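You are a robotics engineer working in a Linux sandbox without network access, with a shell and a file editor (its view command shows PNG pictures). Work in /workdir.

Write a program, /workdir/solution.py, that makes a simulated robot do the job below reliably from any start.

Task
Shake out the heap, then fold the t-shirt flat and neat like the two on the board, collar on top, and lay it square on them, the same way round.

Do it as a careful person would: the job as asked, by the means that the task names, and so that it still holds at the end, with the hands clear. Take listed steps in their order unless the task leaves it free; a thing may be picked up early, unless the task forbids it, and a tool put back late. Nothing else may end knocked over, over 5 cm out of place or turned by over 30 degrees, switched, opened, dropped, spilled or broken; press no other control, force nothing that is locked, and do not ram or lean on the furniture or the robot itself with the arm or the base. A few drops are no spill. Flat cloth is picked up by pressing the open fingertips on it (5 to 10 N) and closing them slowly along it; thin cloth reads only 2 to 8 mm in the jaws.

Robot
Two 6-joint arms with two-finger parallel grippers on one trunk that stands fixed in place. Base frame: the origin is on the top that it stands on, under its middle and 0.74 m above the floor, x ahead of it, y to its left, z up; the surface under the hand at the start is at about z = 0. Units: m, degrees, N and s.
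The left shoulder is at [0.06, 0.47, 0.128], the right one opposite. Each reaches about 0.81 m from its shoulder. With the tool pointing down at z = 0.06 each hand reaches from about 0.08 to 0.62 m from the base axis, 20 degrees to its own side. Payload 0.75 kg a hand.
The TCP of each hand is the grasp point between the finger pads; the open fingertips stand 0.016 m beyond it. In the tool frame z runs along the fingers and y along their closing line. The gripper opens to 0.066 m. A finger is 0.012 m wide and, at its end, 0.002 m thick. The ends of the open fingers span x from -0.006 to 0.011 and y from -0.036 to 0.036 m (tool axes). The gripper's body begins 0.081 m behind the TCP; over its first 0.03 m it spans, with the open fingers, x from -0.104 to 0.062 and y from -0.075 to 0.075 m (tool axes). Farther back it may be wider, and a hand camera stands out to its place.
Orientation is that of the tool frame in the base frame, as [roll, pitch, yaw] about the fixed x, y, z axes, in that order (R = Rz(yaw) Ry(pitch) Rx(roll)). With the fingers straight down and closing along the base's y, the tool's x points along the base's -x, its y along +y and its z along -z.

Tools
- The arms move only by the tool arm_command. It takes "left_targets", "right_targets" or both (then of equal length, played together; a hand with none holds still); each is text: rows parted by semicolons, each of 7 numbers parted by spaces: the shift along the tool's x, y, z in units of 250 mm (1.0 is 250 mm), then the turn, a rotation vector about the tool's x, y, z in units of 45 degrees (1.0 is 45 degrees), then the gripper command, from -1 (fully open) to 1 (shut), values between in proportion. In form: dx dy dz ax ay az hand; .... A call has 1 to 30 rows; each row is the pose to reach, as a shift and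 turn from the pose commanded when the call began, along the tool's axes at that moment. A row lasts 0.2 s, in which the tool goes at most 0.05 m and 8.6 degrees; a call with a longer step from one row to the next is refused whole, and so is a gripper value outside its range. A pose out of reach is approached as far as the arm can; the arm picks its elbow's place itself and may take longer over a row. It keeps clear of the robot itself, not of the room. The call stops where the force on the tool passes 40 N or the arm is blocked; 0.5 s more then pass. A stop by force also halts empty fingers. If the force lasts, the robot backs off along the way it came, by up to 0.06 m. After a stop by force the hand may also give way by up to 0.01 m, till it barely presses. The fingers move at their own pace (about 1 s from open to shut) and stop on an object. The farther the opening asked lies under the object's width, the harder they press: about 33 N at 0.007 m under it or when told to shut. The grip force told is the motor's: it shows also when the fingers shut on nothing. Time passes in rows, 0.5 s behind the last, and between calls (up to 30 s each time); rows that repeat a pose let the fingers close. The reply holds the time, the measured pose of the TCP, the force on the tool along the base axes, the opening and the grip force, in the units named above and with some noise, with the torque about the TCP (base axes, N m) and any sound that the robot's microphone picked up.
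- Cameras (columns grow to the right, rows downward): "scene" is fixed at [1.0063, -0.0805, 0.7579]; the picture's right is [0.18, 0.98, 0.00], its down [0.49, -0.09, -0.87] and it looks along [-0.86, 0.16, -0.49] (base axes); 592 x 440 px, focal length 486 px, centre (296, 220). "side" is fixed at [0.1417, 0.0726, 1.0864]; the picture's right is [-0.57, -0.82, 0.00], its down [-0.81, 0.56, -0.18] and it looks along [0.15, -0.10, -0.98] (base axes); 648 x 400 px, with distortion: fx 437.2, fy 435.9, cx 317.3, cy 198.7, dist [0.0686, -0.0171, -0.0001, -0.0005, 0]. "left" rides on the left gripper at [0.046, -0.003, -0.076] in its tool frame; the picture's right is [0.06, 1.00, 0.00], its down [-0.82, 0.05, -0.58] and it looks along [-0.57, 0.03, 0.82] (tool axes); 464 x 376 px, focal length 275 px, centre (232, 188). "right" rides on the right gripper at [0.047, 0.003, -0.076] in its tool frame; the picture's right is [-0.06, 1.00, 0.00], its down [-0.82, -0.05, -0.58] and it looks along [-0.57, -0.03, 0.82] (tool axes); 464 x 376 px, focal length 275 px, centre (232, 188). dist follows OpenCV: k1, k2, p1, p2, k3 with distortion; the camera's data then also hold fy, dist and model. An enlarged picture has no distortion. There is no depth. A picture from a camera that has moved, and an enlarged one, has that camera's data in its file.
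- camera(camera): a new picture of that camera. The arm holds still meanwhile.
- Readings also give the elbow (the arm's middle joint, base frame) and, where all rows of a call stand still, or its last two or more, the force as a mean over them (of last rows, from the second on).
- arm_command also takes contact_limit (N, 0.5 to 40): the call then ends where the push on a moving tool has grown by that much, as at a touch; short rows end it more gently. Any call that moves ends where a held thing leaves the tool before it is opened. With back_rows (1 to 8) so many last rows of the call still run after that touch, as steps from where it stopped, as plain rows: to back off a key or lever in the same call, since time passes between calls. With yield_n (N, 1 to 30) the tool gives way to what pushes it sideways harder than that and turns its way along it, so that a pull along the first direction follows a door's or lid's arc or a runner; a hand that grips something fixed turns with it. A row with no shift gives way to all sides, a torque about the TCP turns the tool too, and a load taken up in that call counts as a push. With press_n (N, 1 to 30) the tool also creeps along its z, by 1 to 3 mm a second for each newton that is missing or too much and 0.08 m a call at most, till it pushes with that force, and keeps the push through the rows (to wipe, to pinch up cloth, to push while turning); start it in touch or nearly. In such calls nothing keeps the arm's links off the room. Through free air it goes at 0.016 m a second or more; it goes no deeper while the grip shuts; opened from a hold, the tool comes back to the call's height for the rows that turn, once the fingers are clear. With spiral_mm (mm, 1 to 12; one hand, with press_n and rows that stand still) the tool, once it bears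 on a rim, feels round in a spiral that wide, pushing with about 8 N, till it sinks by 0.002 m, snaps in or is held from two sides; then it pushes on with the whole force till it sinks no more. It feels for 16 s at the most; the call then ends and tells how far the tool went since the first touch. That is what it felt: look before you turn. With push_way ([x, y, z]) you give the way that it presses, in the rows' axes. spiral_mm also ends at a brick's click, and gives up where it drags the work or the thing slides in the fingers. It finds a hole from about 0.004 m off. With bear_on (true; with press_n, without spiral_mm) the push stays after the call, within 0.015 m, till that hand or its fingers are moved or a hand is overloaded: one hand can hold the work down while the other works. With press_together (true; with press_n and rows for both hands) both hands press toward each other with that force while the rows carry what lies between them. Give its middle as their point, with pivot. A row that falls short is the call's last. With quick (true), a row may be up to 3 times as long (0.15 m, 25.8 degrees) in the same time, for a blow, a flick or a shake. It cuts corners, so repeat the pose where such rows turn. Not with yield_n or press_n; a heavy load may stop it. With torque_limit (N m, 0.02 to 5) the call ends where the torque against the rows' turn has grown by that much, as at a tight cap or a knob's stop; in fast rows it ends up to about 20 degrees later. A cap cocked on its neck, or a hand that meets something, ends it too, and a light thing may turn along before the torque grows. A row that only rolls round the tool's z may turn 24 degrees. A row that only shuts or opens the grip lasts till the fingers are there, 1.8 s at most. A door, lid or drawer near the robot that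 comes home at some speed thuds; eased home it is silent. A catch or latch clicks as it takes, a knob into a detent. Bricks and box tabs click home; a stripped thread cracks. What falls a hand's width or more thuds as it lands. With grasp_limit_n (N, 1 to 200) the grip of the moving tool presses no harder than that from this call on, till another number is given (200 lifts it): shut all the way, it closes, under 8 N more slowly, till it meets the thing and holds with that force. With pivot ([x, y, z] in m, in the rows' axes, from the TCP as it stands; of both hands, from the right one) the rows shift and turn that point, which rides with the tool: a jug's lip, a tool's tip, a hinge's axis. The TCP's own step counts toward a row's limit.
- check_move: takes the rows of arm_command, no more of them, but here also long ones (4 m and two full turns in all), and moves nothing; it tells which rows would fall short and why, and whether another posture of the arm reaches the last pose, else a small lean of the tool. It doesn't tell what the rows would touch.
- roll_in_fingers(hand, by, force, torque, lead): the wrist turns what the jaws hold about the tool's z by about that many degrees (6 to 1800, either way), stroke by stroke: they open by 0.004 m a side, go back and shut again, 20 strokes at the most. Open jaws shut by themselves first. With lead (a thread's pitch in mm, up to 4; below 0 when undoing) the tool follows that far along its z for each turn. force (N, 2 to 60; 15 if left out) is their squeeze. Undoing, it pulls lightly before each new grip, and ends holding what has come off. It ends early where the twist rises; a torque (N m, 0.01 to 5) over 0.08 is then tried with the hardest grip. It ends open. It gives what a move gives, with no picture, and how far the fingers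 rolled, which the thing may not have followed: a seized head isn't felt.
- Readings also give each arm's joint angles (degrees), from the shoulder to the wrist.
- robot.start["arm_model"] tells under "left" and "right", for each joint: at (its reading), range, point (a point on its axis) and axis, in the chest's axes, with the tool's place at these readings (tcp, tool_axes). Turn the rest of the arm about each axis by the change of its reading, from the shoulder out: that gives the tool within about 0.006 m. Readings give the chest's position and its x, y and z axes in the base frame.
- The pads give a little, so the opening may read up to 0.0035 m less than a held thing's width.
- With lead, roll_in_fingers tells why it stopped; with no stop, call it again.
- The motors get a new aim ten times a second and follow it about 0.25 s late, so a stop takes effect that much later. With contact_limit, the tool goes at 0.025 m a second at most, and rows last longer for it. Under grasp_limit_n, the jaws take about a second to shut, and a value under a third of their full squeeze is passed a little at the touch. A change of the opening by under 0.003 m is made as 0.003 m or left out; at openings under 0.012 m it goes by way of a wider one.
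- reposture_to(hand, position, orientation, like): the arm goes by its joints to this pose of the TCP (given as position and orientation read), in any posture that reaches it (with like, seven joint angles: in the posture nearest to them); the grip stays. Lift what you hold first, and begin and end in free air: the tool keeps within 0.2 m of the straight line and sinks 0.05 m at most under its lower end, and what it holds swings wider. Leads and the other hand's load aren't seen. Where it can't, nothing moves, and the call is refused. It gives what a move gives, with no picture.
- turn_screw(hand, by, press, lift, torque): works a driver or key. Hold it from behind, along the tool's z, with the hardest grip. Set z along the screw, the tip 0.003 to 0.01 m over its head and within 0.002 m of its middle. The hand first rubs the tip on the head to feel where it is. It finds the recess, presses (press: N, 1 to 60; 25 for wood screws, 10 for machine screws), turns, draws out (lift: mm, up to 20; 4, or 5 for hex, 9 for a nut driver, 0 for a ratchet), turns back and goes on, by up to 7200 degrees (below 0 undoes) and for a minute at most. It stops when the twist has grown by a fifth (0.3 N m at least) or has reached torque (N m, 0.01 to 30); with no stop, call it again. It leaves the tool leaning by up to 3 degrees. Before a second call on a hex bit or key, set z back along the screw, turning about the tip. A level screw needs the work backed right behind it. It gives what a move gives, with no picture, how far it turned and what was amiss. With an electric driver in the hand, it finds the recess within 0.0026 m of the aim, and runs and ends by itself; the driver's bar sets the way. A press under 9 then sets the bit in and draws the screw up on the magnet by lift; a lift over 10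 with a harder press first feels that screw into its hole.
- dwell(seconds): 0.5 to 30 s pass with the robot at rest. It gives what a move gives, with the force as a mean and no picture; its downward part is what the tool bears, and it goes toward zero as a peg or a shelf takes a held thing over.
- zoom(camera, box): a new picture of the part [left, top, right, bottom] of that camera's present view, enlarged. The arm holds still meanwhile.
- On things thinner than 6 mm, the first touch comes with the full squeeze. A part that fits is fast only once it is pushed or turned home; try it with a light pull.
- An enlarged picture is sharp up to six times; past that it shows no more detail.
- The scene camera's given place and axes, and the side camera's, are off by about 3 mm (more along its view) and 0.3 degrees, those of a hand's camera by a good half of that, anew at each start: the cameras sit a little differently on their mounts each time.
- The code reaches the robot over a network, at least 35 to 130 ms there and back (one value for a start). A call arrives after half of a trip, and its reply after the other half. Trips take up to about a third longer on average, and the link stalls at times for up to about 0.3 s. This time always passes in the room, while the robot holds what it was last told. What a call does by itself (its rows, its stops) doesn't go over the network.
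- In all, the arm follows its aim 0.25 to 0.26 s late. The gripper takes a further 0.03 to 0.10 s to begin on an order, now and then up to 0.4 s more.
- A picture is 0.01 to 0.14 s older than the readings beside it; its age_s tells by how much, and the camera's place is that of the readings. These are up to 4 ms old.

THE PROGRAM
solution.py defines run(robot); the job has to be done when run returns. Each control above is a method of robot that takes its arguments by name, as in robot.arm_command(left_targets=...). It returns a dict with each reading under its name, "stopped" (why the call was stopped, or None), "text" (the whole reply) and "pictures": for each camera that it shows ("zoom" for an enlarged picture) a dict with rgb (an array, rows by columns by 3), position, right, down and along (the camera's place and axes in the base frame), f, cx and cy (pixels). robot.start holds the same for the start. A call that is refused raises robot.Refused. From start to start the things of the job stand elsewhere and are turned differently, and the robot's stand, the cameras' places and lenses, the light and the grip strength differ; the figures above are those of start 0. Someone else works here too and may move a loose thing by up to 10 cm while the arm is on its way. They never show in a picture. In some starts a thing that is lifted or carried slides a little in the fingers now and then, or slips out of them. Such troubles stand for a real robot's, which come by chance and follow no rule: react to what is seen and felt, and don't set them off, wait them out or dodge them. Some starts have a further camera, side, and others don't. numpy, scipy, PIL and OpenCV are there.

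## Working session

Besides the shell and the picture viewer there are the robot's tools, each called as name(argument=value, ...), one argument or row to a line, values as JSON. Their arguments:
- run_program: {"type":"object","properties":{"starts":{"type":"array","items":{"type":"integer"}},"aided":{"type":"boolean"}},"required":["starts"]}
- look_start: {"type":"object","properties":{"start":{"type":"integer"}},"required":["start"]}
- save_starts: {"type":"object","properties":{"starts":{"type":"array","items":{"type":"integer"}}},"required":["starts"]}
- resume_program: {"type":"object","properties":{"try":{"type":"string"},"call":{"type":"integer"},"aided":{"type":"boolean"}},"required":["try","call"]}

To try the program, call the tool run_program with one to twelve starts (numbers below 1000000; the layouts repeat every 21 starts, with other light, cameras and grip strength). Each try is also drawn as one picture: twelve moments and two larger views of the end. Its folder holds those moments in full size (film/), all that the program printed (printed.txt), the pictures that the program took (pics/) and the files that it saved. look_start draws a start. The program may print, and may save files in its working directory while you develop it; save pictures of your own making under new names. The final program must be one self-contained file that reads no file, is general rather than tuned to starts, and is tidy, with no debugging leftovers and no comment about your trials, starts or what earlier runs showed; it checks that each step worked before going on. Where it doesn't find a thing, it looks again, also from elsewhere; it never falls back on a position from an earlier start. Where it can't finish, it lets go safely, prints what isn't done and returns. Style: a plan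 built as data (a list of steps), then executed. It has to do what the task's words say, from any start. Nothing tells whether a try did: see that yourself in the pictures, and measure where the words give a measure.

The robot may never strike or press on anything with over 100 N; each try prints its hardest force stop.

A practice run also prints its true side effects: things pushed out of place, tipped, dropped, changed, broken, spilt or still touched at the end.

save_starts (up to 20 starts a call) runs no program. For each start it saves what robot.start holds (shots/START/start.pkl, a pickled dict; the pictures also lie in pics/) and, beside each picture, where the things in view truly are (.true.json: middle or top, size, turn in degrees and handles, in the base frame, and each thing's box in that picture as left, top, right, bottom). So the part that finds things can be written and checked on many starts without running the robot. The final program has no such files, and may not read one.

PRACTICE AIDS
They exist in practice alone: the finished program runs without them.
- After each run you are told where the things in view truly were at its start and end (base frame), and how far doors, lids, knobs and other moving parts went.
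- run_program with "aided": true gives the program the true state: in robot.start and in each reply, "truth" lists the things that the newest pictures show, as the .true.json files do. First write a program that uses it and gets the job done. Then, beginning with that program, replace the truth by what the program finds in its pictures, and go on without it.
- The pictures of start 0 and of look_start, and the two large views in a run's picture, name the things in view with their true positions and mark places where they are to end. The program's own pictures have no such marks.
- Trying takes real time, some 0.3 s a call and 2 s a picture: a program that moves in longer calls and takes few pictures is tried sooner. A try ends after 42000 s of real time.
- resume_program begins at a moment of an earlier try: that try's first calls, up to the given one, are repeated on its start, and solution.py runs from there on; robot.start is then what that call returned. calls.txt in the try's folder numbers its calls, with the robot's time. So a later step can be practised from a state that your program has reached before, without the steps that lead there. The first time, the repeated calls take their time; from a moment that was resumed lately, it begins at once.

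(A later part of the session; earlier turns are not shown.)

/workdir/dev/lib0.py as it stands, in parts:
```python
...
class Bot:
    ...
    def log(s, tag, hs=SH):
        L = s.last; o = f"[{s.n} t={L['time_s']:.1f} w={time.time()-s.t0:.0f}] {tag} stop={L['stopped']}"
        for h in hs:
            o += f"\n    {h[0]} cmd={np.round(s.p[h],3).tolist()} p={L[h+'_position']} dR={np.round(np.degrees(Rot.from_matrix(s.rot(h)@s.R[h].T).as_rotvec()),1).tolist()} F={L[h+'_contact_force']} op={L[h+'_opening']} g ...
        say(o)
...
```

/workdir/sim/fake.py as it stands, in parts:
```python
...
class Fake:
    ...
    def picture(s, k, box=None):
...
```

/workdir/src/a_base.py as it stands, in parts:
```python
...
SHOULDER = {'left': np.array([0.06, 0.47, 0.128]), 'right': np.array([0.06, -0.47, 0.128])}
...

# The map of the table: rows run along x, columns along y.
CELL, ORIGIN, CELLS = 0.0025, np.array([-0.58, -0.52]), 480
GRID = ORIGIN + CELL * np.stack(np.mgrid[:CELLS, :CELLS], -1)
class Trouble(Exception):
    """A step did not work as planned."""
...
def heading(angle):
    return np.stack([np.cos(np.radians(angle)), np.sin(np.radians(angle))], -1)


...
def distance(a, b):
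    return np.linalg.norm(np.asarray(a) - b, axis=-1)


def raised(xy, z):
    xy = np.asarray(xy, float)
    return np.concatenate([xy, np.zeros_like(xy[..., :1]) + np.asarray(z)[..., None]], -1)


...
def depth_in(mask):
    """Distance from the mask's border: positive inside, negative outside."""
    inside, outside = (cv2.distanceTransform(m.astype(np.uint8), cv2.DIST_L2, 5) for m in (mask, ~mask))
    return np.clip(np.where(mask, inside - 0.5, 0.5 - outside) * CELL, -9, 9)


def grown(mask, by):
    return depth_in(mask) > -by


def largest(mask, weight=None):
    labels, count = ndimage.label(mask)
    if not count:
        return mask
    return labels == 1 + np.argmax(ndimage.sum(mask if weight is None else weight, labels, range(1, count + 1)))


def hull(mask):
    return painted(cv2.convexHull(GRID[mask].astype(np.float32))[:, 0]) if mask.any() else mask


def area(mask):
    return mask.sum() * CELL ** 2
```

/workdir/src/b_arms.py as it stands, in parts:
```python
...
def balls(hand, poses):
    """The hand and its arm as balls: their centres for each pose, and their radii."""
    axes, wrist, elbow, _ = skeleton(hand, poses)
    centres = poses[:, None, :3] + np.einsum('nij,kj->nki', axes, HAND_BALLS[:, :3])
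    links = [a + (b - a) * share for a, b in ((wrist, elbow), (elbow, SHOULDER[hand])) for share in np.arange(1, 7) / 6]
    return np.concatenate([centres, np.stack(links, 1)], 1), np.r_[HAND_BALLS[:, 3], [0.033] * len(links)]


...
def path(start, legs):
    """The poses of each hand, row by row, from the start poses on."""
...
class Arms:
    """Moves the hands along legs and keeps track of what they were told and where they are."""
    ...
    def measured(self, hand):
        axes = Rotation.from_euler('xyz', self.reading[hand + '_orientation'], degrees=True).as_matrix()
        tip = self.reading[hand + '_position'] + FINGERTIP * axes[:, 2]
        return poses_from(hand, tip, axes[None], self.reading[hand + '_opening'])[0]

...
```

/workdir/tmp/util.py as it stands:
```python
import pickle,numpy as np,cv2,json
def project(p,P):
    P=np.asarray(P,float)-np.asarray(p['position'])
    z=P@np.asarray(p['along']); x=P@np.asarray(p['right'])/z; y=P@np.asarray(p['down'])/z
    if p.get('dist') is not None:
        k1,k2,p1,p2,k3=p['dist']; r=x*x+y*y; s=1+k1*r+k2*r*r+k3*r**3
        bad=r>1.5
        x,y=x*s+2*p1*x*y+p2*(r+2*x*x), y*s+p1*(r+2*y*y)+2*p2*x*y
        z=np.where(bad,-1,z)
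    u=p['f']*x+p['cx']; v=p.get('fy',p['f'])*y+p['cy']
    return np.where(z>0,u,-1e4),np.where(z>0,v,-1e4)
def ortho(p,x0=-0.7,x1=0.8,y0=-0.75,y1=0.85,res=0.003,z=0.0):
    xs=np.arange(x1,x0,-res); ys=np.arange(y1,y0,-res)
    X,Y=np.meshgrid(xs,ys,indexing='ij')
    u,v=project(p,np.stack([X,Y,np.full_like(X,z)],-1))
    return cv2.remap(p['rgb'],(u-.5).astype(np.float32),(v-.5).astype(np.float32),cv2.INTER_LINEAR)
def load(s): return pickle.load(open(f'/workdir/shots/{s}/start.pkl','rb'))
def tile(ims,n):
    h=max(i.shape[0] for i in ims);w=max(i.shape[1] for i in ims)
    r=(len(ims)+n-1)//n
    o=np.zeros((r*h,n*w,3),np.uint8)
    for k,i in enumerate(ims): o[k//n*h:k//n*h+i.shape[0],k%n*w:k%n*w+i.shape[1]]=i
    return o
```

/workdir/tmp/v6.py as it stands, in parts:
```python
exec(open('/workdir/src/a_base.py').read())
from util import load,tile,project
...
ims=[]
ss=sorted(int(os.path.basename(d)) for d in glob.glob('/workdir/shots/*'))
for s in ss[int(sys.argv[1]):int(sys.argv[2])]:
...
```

View /workdir/tmp/o.png

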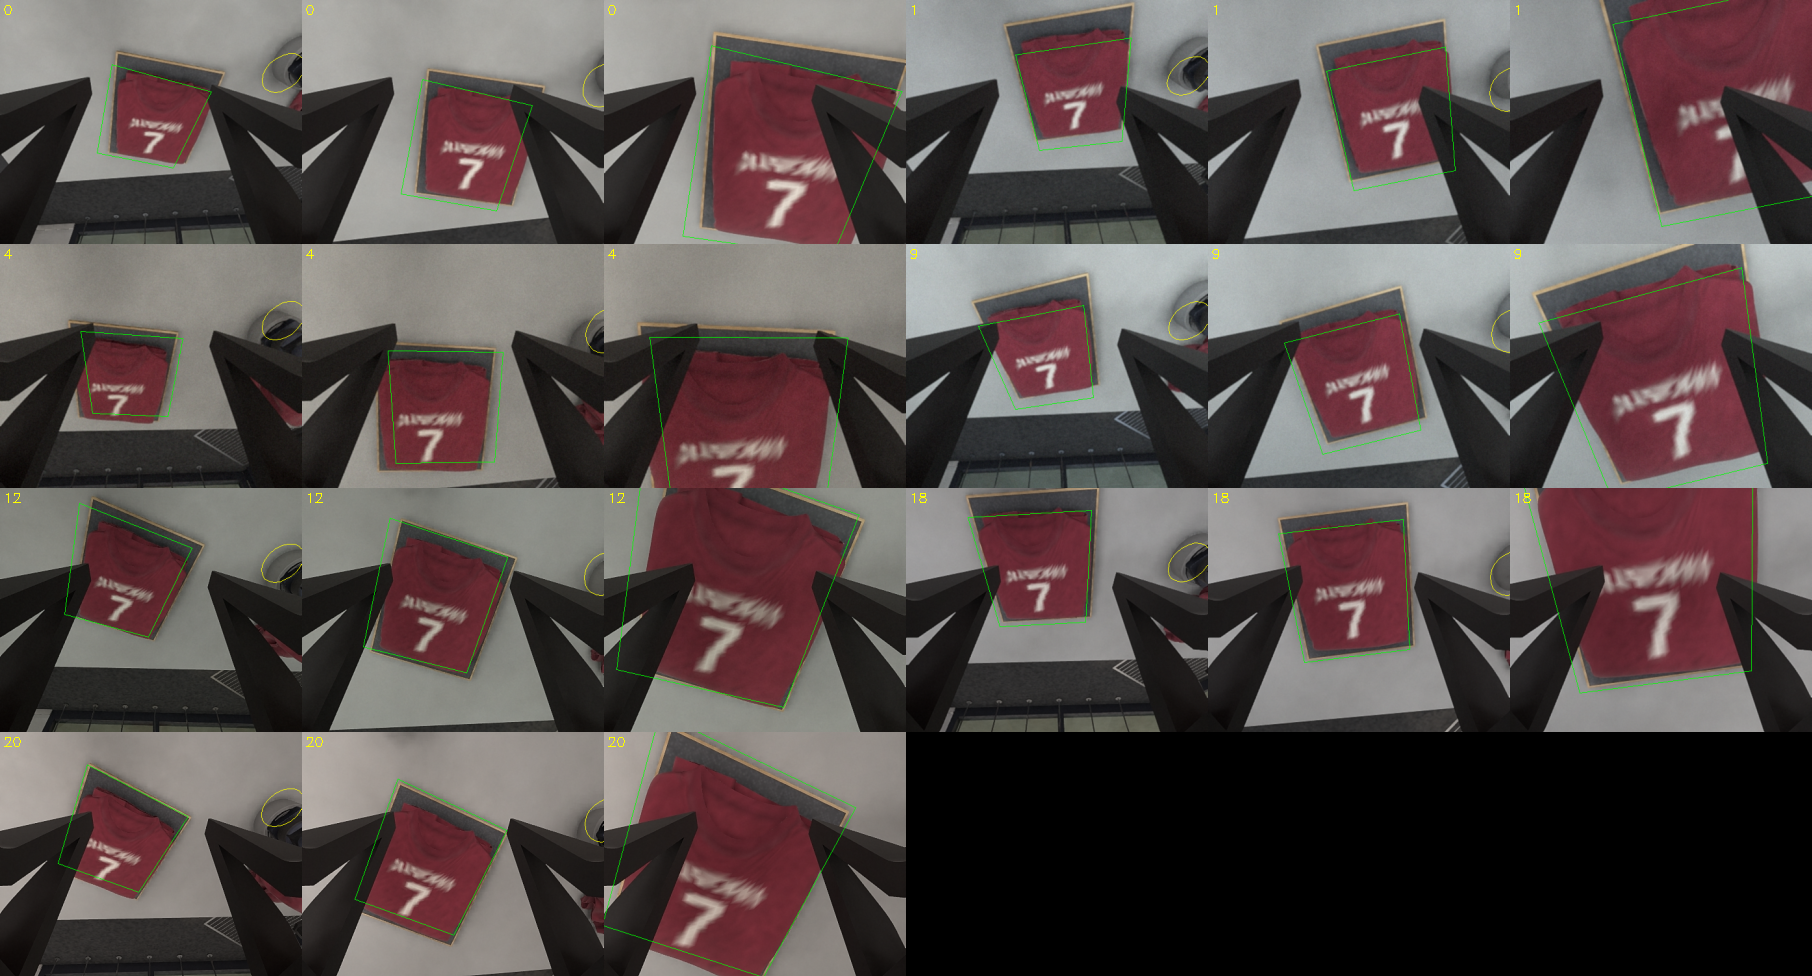

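```bash
cd /workdir
python3 - <<'EOF'
s=open('/workdir/src/a_base.py').read()
s=s.replace('''# The map of the table''','''# The shirt: half of its body, one sleeve, and the folded ones on the pile.
HALF_WIDTH, LENGTH = 0.168, 0.44
BODY = np.array([(0, 0), (HALF_WIDTH, 0), (HALF_WIDTH, 0.405), (0.054, LENGTH), (0, 0.42)])
SLEEVE = np.array([(HALF_WIDTH, 0.28), (0.212, 0.255), (0.265, 0.355), (HALF_WIDTH, 0.405)])
FOLDED, PILE_TOP = np.array([0.215, 0.244]), 0.05

# The map of the table''')
s+='''class Frame:
    """Places (s, t) on the table: t runs from the origin in the direction of the angle, s to the right of it."""

    def __init__(self, origin, angle):
        self.origin, self.angle = np.array(origin, float), angle
        self.axes = heading(np.array([angle - 90, angle]))

    def place(self, local):
        return self.origin + np.asarray(local) @ self.axes

    def local(self, place):
        return (np.asarray(place) - self.origin) @ self.axes.T


'''
s=s.replace("def area(mask):\n    return mask.sum() * CELL ** 2\n\n\n","def area(mask):\n    return mask.sum() * CELL ** 2\n\n\n")
open('/workdir/src/a_base.py','w').write(s)
EOF
tail -25 src/a_base.py
cat > src/c_eyes.py <<'EOF'
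def project(picture, points):
    offset = points - np.asarray(picture['position'])
    depth = np.maximum(offset @ picture['along'], 1e-3)
    x, y = offset @ picture['right'] / depth, offset @ picture['down'] / depth
    if picture.get('dist') is not None:
        k1, k2, p1, p2, k3 = picture['dist']
        r = np.minimum(x * x + y * y, 1.5)
        scale = 1 + k1 * r + k2 * r ** 2 + k3 * r ** 3
        x, y = x * scale + 2 * p1 * x * y + p2 * (r + 2 * x * x), y * scale + p1 * (r + 2 * y * y) + 2 * p2 * x * y
    return picture['f'] * x + picture['cx'], picture.get('fy', picture['f']) * y + picture['cy']


class Sight:
    """A picture laid out on the map at some height, with its light and tint measured against the table's."""

    def __init__(self, picture, height=0.005):
        self.eye, self.height = np.asarray(picture['position']), height
        rows, columns = picture['rgb'].shape[:2]
        u, v = project(picture, raised(GRID, height))
        self.seen = (u > 1) & (u < columns - 1) & (v > 1) & (v < rows - 1)
        u, v = (np.clip(w - 0.5, -1, 4000).astype(np.float32) for w in (u, v))
        image = cv2.remap(picture['rgb'].astype(np.float32), u, v, cv2.INTER_LINEAR, borderMode=cv2.BORDER_REPLICATE)
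        image = cv2.GaussianBlur(image, (0, 0), 0.8) + 4
        near = image[self.seen & (distance(GRID, 0) < 0.4)]
        white = np.median(near[near.min(1) >= np.percentile(near.min(1), 60)], 0) if len(near) else np.full(3, 150)
        shade = np.log(image / white)
        self.light = shade.mean(2)
        self.tint = shade - self.light[..., None]
        self.grey = self.seen & (np.linalg.norm(self.tint, axis=2) < 0.16)

    def coloured(self, tint):
        share = self.tint @ tint / (tint @ tint)
        off = np.linalg.norm(self.tint - share[..., None] * tint, axis=2)
        return self.seen & (share > 0.38) & (off < 0.45 * share * np.linalg.norm(tint)) & (self.light > -2.2)

    def bare_table(self):
        """The smooth grey surface round the robot's foot."""
        slope = np.hypot(*np.gradient(cv2.GaussianBlur(self.light, (0, 0), 0.9)))
        plain = self.seen & (slope < 0.011) & (np.linalg.norm(self.tint, axis=2) < 0.075) & (abs(self.light + 0.08) < 0.4)
        labels, _ = ndimage.label(depth_in(~grown(~grown(plain, 0.003), 0.003)) > 0.014)
        return grown(np.isin(labels, labels[distance(GRID, 0) < 0.22]) & (labels > 0), 0.021)


def closed(mask, by):
    return ndimage.binary_fill_holes(depth_in(grown(mask, by)) > by) | mask


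def blobs(mask, least):
    labels, count = ndimage.label(mask)
    return [labels == i for i in 1 + np.flatnonzero(np.bincount(labels.ravel())[1:] * CELL ** 2 > least)]


def outline(mask):
    contours, _ = cv2.findContours(mask.astype(np.uint8), cv2.RETR_EXTERNAL, cv2.CHAIN_APPROX_NONE)
    return ORIGIN + CELL * max(contours, key=len)[:, 0, ::-1]


class View:
    """The shirt as it lies: where there is cloth, where its print shows, and where there is surely none."""

    def __init__(self, cloth, marks, bare):
        self.cloth, self.marks, self.bare = cloth, marks, bare
        self.middle = GRID[cloth].mean(0)


class Eyes:
    """Keeps the map of the table and finds the shirt on it."""

    def __init__(self, robot):
        self.robot = robot
        self.cameras = [name for name in ('side', 'scene') if name in robot.start['pictures']]

    def sight(self, camera, height=0.005):
        return Sight(self.robot.camera(camera=camera)['pictures'][camera], height)

    def survey(self):
        """Learn the free table, the cloth's tint and which cloth is the heap."""
        sights = [self.sight(camera) for camera in self.cameras]
        table = np.any([sight.bare_table() for sight in sights], 0)
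        if area(table) < 0.1:
            raise Trouble('the table is not seen')
        self.top = hull(table)
        inner = depth_in(self.top) > 0.03
        vivid = [sight.tint[inner & sight.seen & (sight.light > -1.6) & (np.linalg.norm(sight.tint, axis=2) > 0.45)] for sight in sights]
        if sum(map(len, vivid)) * CELL ** 2 < 0.003:
            raise Trouble('no cloth is seen')
        self.tint = np.median(np.vstack(vivid), 0)
        cloth = np.any([sight.coloured(self.tint) for sight in sights], 0) & ~table
        things = [blob for blob in blobs(closed(cloth, 0.012), 0.004) if area(blob & inner) > 0.004]
        if not things:
            raise Trouble('no heap is seen')
        heap = min(things, key=lambda blob: distance(GRID[blob].mean(0), SHOULDER['right'][:2]))
        self.elsewhere = grown(cloth & ~heap, 0.015)
        self.table = ndimage.binary_fill_holes(table | (grown(heap, 0.04) & self.top) | (distance(GRID, 0) < 0.1))
        self.room = depth_in(self.table)
        self.sweep = depth_in(self.table | ~inner)
        return self.combine(sights)

    def look(self):
        return self.combine([self.sight(camera) for camera in self.cameras])

    def combine(self, sights):
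        """The first camera has its say wherever it has a clear view; the next fills in."""
        cloth, bright, known = (np.zeros((CELLS, CELLS), bool) for _ in range(3))
        for sight in sights:
            red, light = sight.coloured(self.tint), sight.seen & (sight.light > -0.5)
            cloth |= red & ~known
            bright |= light & sight.grey & ~known
            known |= depth_in(grown(red | light, 0.006)) > 0.011
        whole = closed(cloth & ~self.elsewhere, 0.008)
        whole |= closed(whole, 0.03) & ~known
        whole = largest(whole, whole & self.top)
        if area(whole) < 0.004:
            raise Trouble('the shirt is not seen')
        return View(whole, bright & (depth_in(whole) > 0.008), known & ~whole & self.table)


EOF
cat > tmp/v8.py <<'EOF'
import sys,glob,os,time
for f in ('a_base','b_arms','c_eyes'): exec(open(f'/workdir/src/{f}.py').read())
from util import load,tile
class R:
    def __init__(s,S): s.start=S
    def camera(s,camera): return s.start
ims=[]
ss=sorted(int(os.path.basename(d)) for d in glob.glob('/workdir/shots/*'))
for s in ss[int(sys.argv[1]):int(sys.argv[2])]:
    S=load(s); e=Eyes(R(S)); t=time.time(); v=e.survey(); t=time.time()-t
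    a=np.zeros((CELLS,CELLS,3),'u1'); a[e.top]=70; a[e.table]=160; a[e.elsewhere]=a[e.elsewhere]*.5+[0,0,120]; a[v.cloth]=(200,40,40); a[v.marks]=255
    a=cv2.resize(a[::-1,::-1],None,fx=.5,fy=.5,interpolation=cv2.INTER_AREA); cv2.putText(a,str(s),(3,14),0,.5,(0,255,255),1); ims.append(a)
print(t,e.tint)
cv2.imwrite('/workdir/tmp/o.png',tile(ims,8)[...,::-1])
EOF
cd tmp; OPENBLAS_NUM_THREADS=1 python3 v8.py 0 60
```

```text
    return labels == 1 + np.argmax(ndimage.sum(mask if weight is None else weight, labels, range(1, count + 1)))


def hull(mask):
    return painted(cv2.convexHull(GRID[mask].astype(np.float32))[:, 0]) if mask.any() else mask


def area(mask):
    return mask.sum() * CELL ** 2


class Frame:
    """Places (s, t) on the table: t runs from the origin in the direction of the angle, s to the right of it."""

    def __init__(self, origin, angle):
        self.origin, self.angle = np.array(origin, float), angle
        self.axes = heading(np.array([angle - 90, angle]))

    def place(self, local):
        return self.origin + np.asarray(local) @ self.axes

    def local(self, place):
        return (np.asarray(place) - self.origin) @ self.axes.T


0.23498797416687012 [ 0.4190464  -0.28008455 -0.13799083]
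```

View /workdir/tmp/o.png

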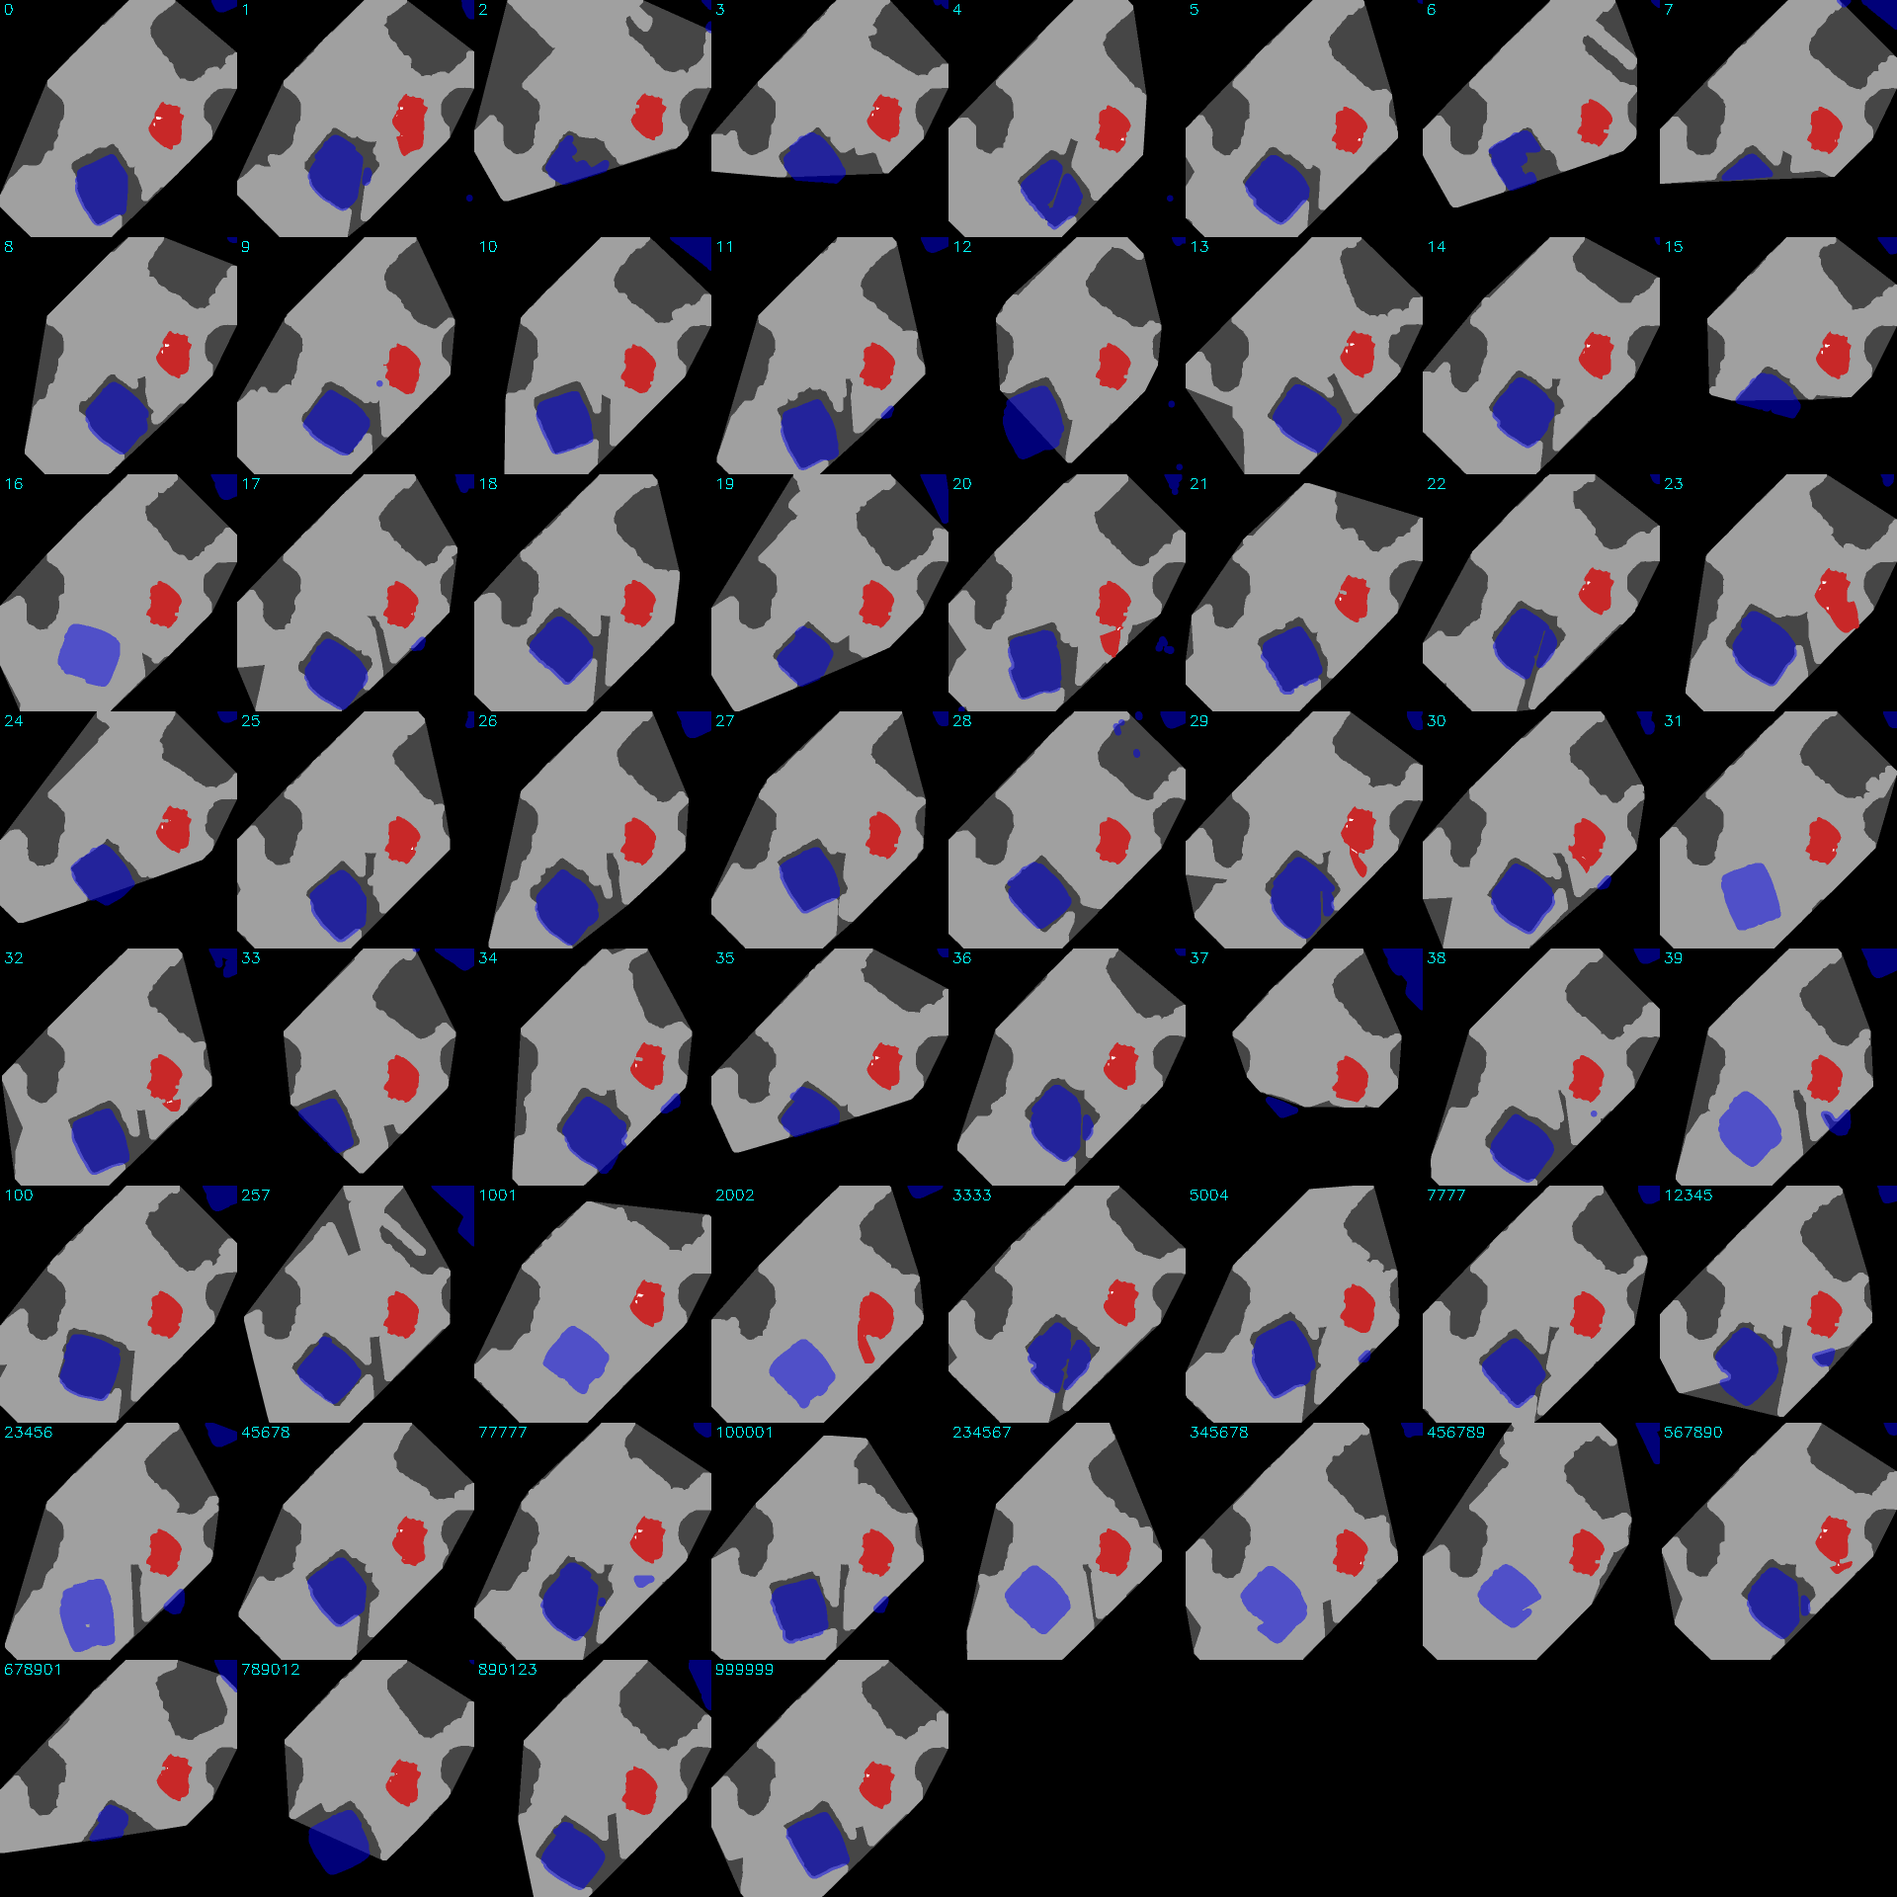

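```bash
cd /workdir; python3 - <<'EOF'
s=open('src/c_eyes.py').read()
a=s.index('class Sight'); b=s.index('    def coloured')
s=s[:a]+'''class Sight:
    """A picture laid out on the map at some height, with its light and tint measured against the table's."""

    def __init__(self, picture, height, robot_balls):
        self.eye, self.height = np.asarray(picture['position']), height
        rows, columns = picture['rgb'].shape[:2]
        screen = np.zeros((rows, columns), np.uint8)
        for centre, radius in robot_balls:
            depth = (centre - self.eye) @ picture['along']
            if depth > 0.02:
                cv2.circle(screen, [int(w) for w in project(picture, centre)], int(picture['f'] * (radius + 0.03) / depth), 1, -1)
        u, v = (np.clip(w - 0.5, -1, 4000).astype(np.float32) for w in project(picture, raised(GRID, height)))
        self.seen = (u > 1) & (u < columns - 2) & (v > 1) & (v < rows - 2)
        image = cv2.remap(picture['rgb'].astype(np.float32), u, v, cv2.INTER_LINEAR, borderMode=cv2.BORDER_REPLICATE)
        image = cv2.GaussianBlur(image, (0, 0), 0.8) + 4
        near = image[self.seen & (distance(GRID, 0) < 0.4)]
        white = np.median(near[near.min(1) >= np.percentile(near.min(1), 60)], 0) if len(near) else np.full(3, 150)
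        shade = np.log(image / white)
        self.light = shade.mean(2)
        self.tint = shade - self.light[..., None]
        self.strength = np.linalg.norm(self.tint, axis=2)
        dull = (self.light < -0.45) & (self.strength < 0.35)
        self.clear = self.seen & ~grown(dull & (cv2.remap(screen, u, v, cv2.INTER_NEAREST) > 0), 0.006)

'''+s[b:]
s=s.replace("(np.linalg.norm(self.tint, axis=2) < 0.075)","(self.strength < 0.075)")
a=s.index('class Eyes')
s=s[:a]+'''def fused(sights, masks):
    """The first camera has its say wherever it has a clear view; the next fills in."""
    mask, known = np.zeros((2, CELLS, CELLS), bool)
    for sight, own in zip(sights, masks):
        mask |= own & ~known
        known |= sight.clear
    return mask


class Eyes:
    """Keeps the map of the table and finds the shirt on it."""

    def __init__(self, robot, arms):
        self.robot, self.arms = robot, arms
        self.cameras = [name for name in ('side', 'scene') if name in robot.start['pictures']]

    def sight(self, camera, height=0.005):
        body = [(centre, radius) for a, b, radius in MAST for centre in np.linspace(a, b, 14)]
        for hand in HANDS:
            centres, radii = balls(hand, self.arms.measured(hand)[None])
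            body += zip(centres[0], radii)
        return Sight(self.robot.camera(camera=camera)['pictures'][camera], height, body)

    def survey(self):
        """Learn the free table, the cloth's tint and which cloth is the heap."""
        sights = [self.sight(camera) for camera in self.cameras]
        table = largest(closed(fused(sights, [sight.bare_table() for sight in sights]) | (distance(GRID, 0) < 0.1), 0.012))
        if area(table) < 0.1:
            raise Trouble('the table is not seen')
        self.top = hull(table)
        inner = depth_in(self.top) > 0.03
        vivid = np.vstack([sight.tint[inner & sight.seen & (sight.light > -1.6) & (sight.strength > 0.4)] for sight in sights])
        if len(vivid) * CELL ** 2 < 0.003:
            raise Trouble('no cloth is seen')
        self.tint = np.median(vivid, 0)
        cloth = fused(sights, [sight.coloured(self.tint) for sight in sights])
        things = [blob for blob in blobs(closed(cloth, 0.012), 0.004) if area(blob & inner) > 0.004]
        if not things:
            raise Trouble('no heap is seen')
        heap = min(things, key=lambda blob: distance(GRID[blob].mean(0), SHOULDER['right'][:2]))
        self.elsewhere = grown(np.any([np.zeros_like(heap), *blobs(cloth & ~heap, 0.001)], 0), 0.015)
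        self.table = closed(table | (grown(heap, 0.05) & self.top), 0.012)
        self.room = depth_in(self.table)
        self.sweep = depth_in(self.table | ~inner)
        return self.view(sights)

    def look(self):
        return self.view([self.sight(camera) for camera in self.cameras])

    def view(self, sights):
        known = np.any([sight.clear for sight in sights], 0)
        cloth = closed(fused(sights, [sight.coloured(self.tint) for sight in sights]) & ~self.elsewhere, 0.008)
        cloth |= closed(cloth, 0.03) & ~known
        cloth = largest(cloth, cloth & self.top)
        if area(cloth) < 0.004:
            raise Trouble('the shirt is not seen')
        white = fused(sights, [sight.clear & (sight.light > -0.45) & (sight.strength < 0.2) for sight in sights])
        return View(cloth, white & (depth_in(cloth) > 0.008), known & ~cloth & self.table)


'''
s=s.replace('''def closed(mask, by):
    return ndimage.binary_fill_holes(depth_in(grown(mask, by)) > by) | mask
''','''def closed(mask, by):
    """The mask with its narrow gaps and small holes filled."""
    labels, _ = ndimage.label(depth_in(grown(mask, by)) <= by)
    return mask | (labels == 0) | (np.bincount(labels.ravel()) * CELL ** 2 < 0.006)[labels]
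''')
open('src/c_eyes.py','w').write(s)
s=open('tmp/v8.py').read().replace("e=Eyes(R(S))","e=Eyes(R(S),Arms(R(S)))")
open('tmp/v8.py','w').write(s)
EOF
cd tmp; OPENBLAS_NUM_THREADS=1 python3 v8.py 0 60
```

```text
0.1950376033782959 [ 0.41331828 -0.27558792 -0.13659608]
```

View /workdir/tmp/o.png

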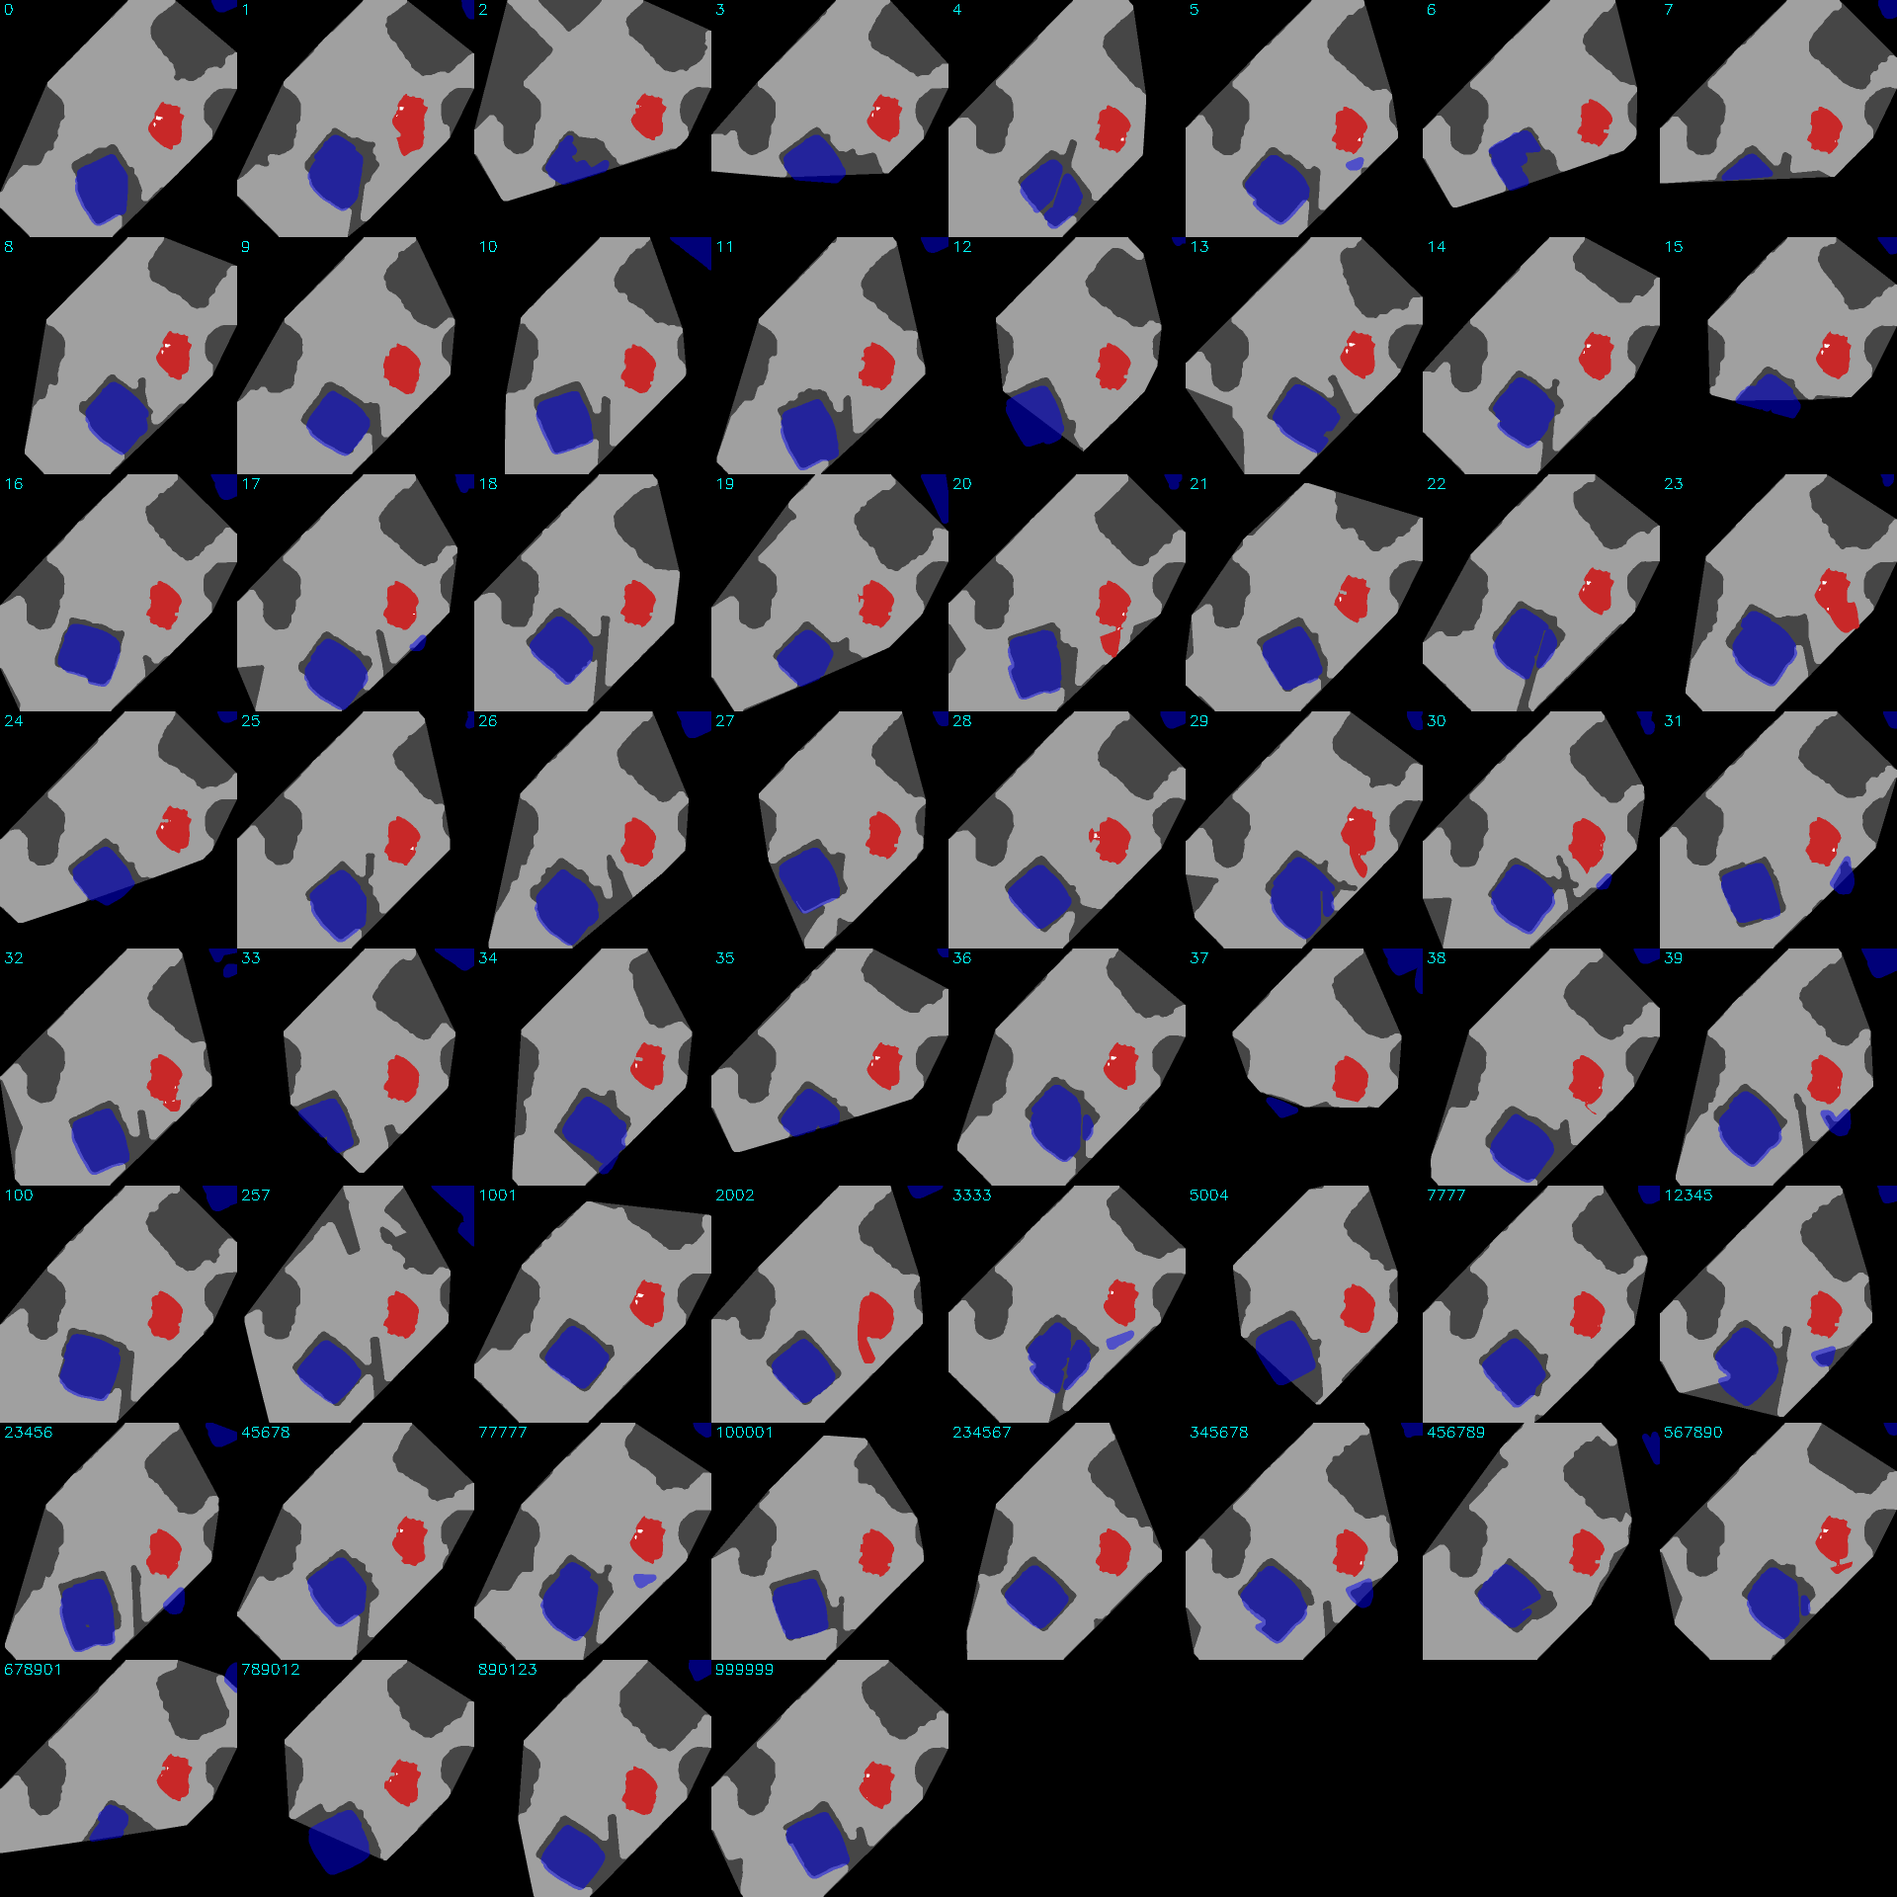

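```bash
cd /workdir; cat > tmp/v9.py <<'EOF'
import sys,glob,os,time
for f in ('a_base','b_arms','c_eyes'): exec(open(f'/workdir/src/{f}.py').read())
from util import load,tile,ortho
class R:
    def __init__(s,S): s.start=S
    def camera(s,camera): return s.start
ims=[]
for s in map(int,sys.argv[1:]):
    S=load(s); e=Eyes(R(S),Arms(R(S)))
    for k in ('side','scene'):
        g=e.sight(k); a=(np.exp(g.light[...,None]+g.tint*2)*150*g.seen[...,None]).clip(0,255).astype('u1'); m=g.bare_table(); a[m&(depth_in(m)<.004)]=(0,255,0); a[g.seen&~g.clear]=(0,0,120)
        a=np.ascontiguousarray(a[::-1,::-1]); cv2.putText(a,str(s),(3,14),0,.5,(0,255,255),1); ims.append(a)
cv2.imwrite('/workdir/tmp/o.png',tile(ims,4)[...,::-1])
EOF
cd tmp; OPENBLAS_NUM_THREADS=1 python3 v9.py 2 19 257 456789 20 2002
```

```text
(no output)
```

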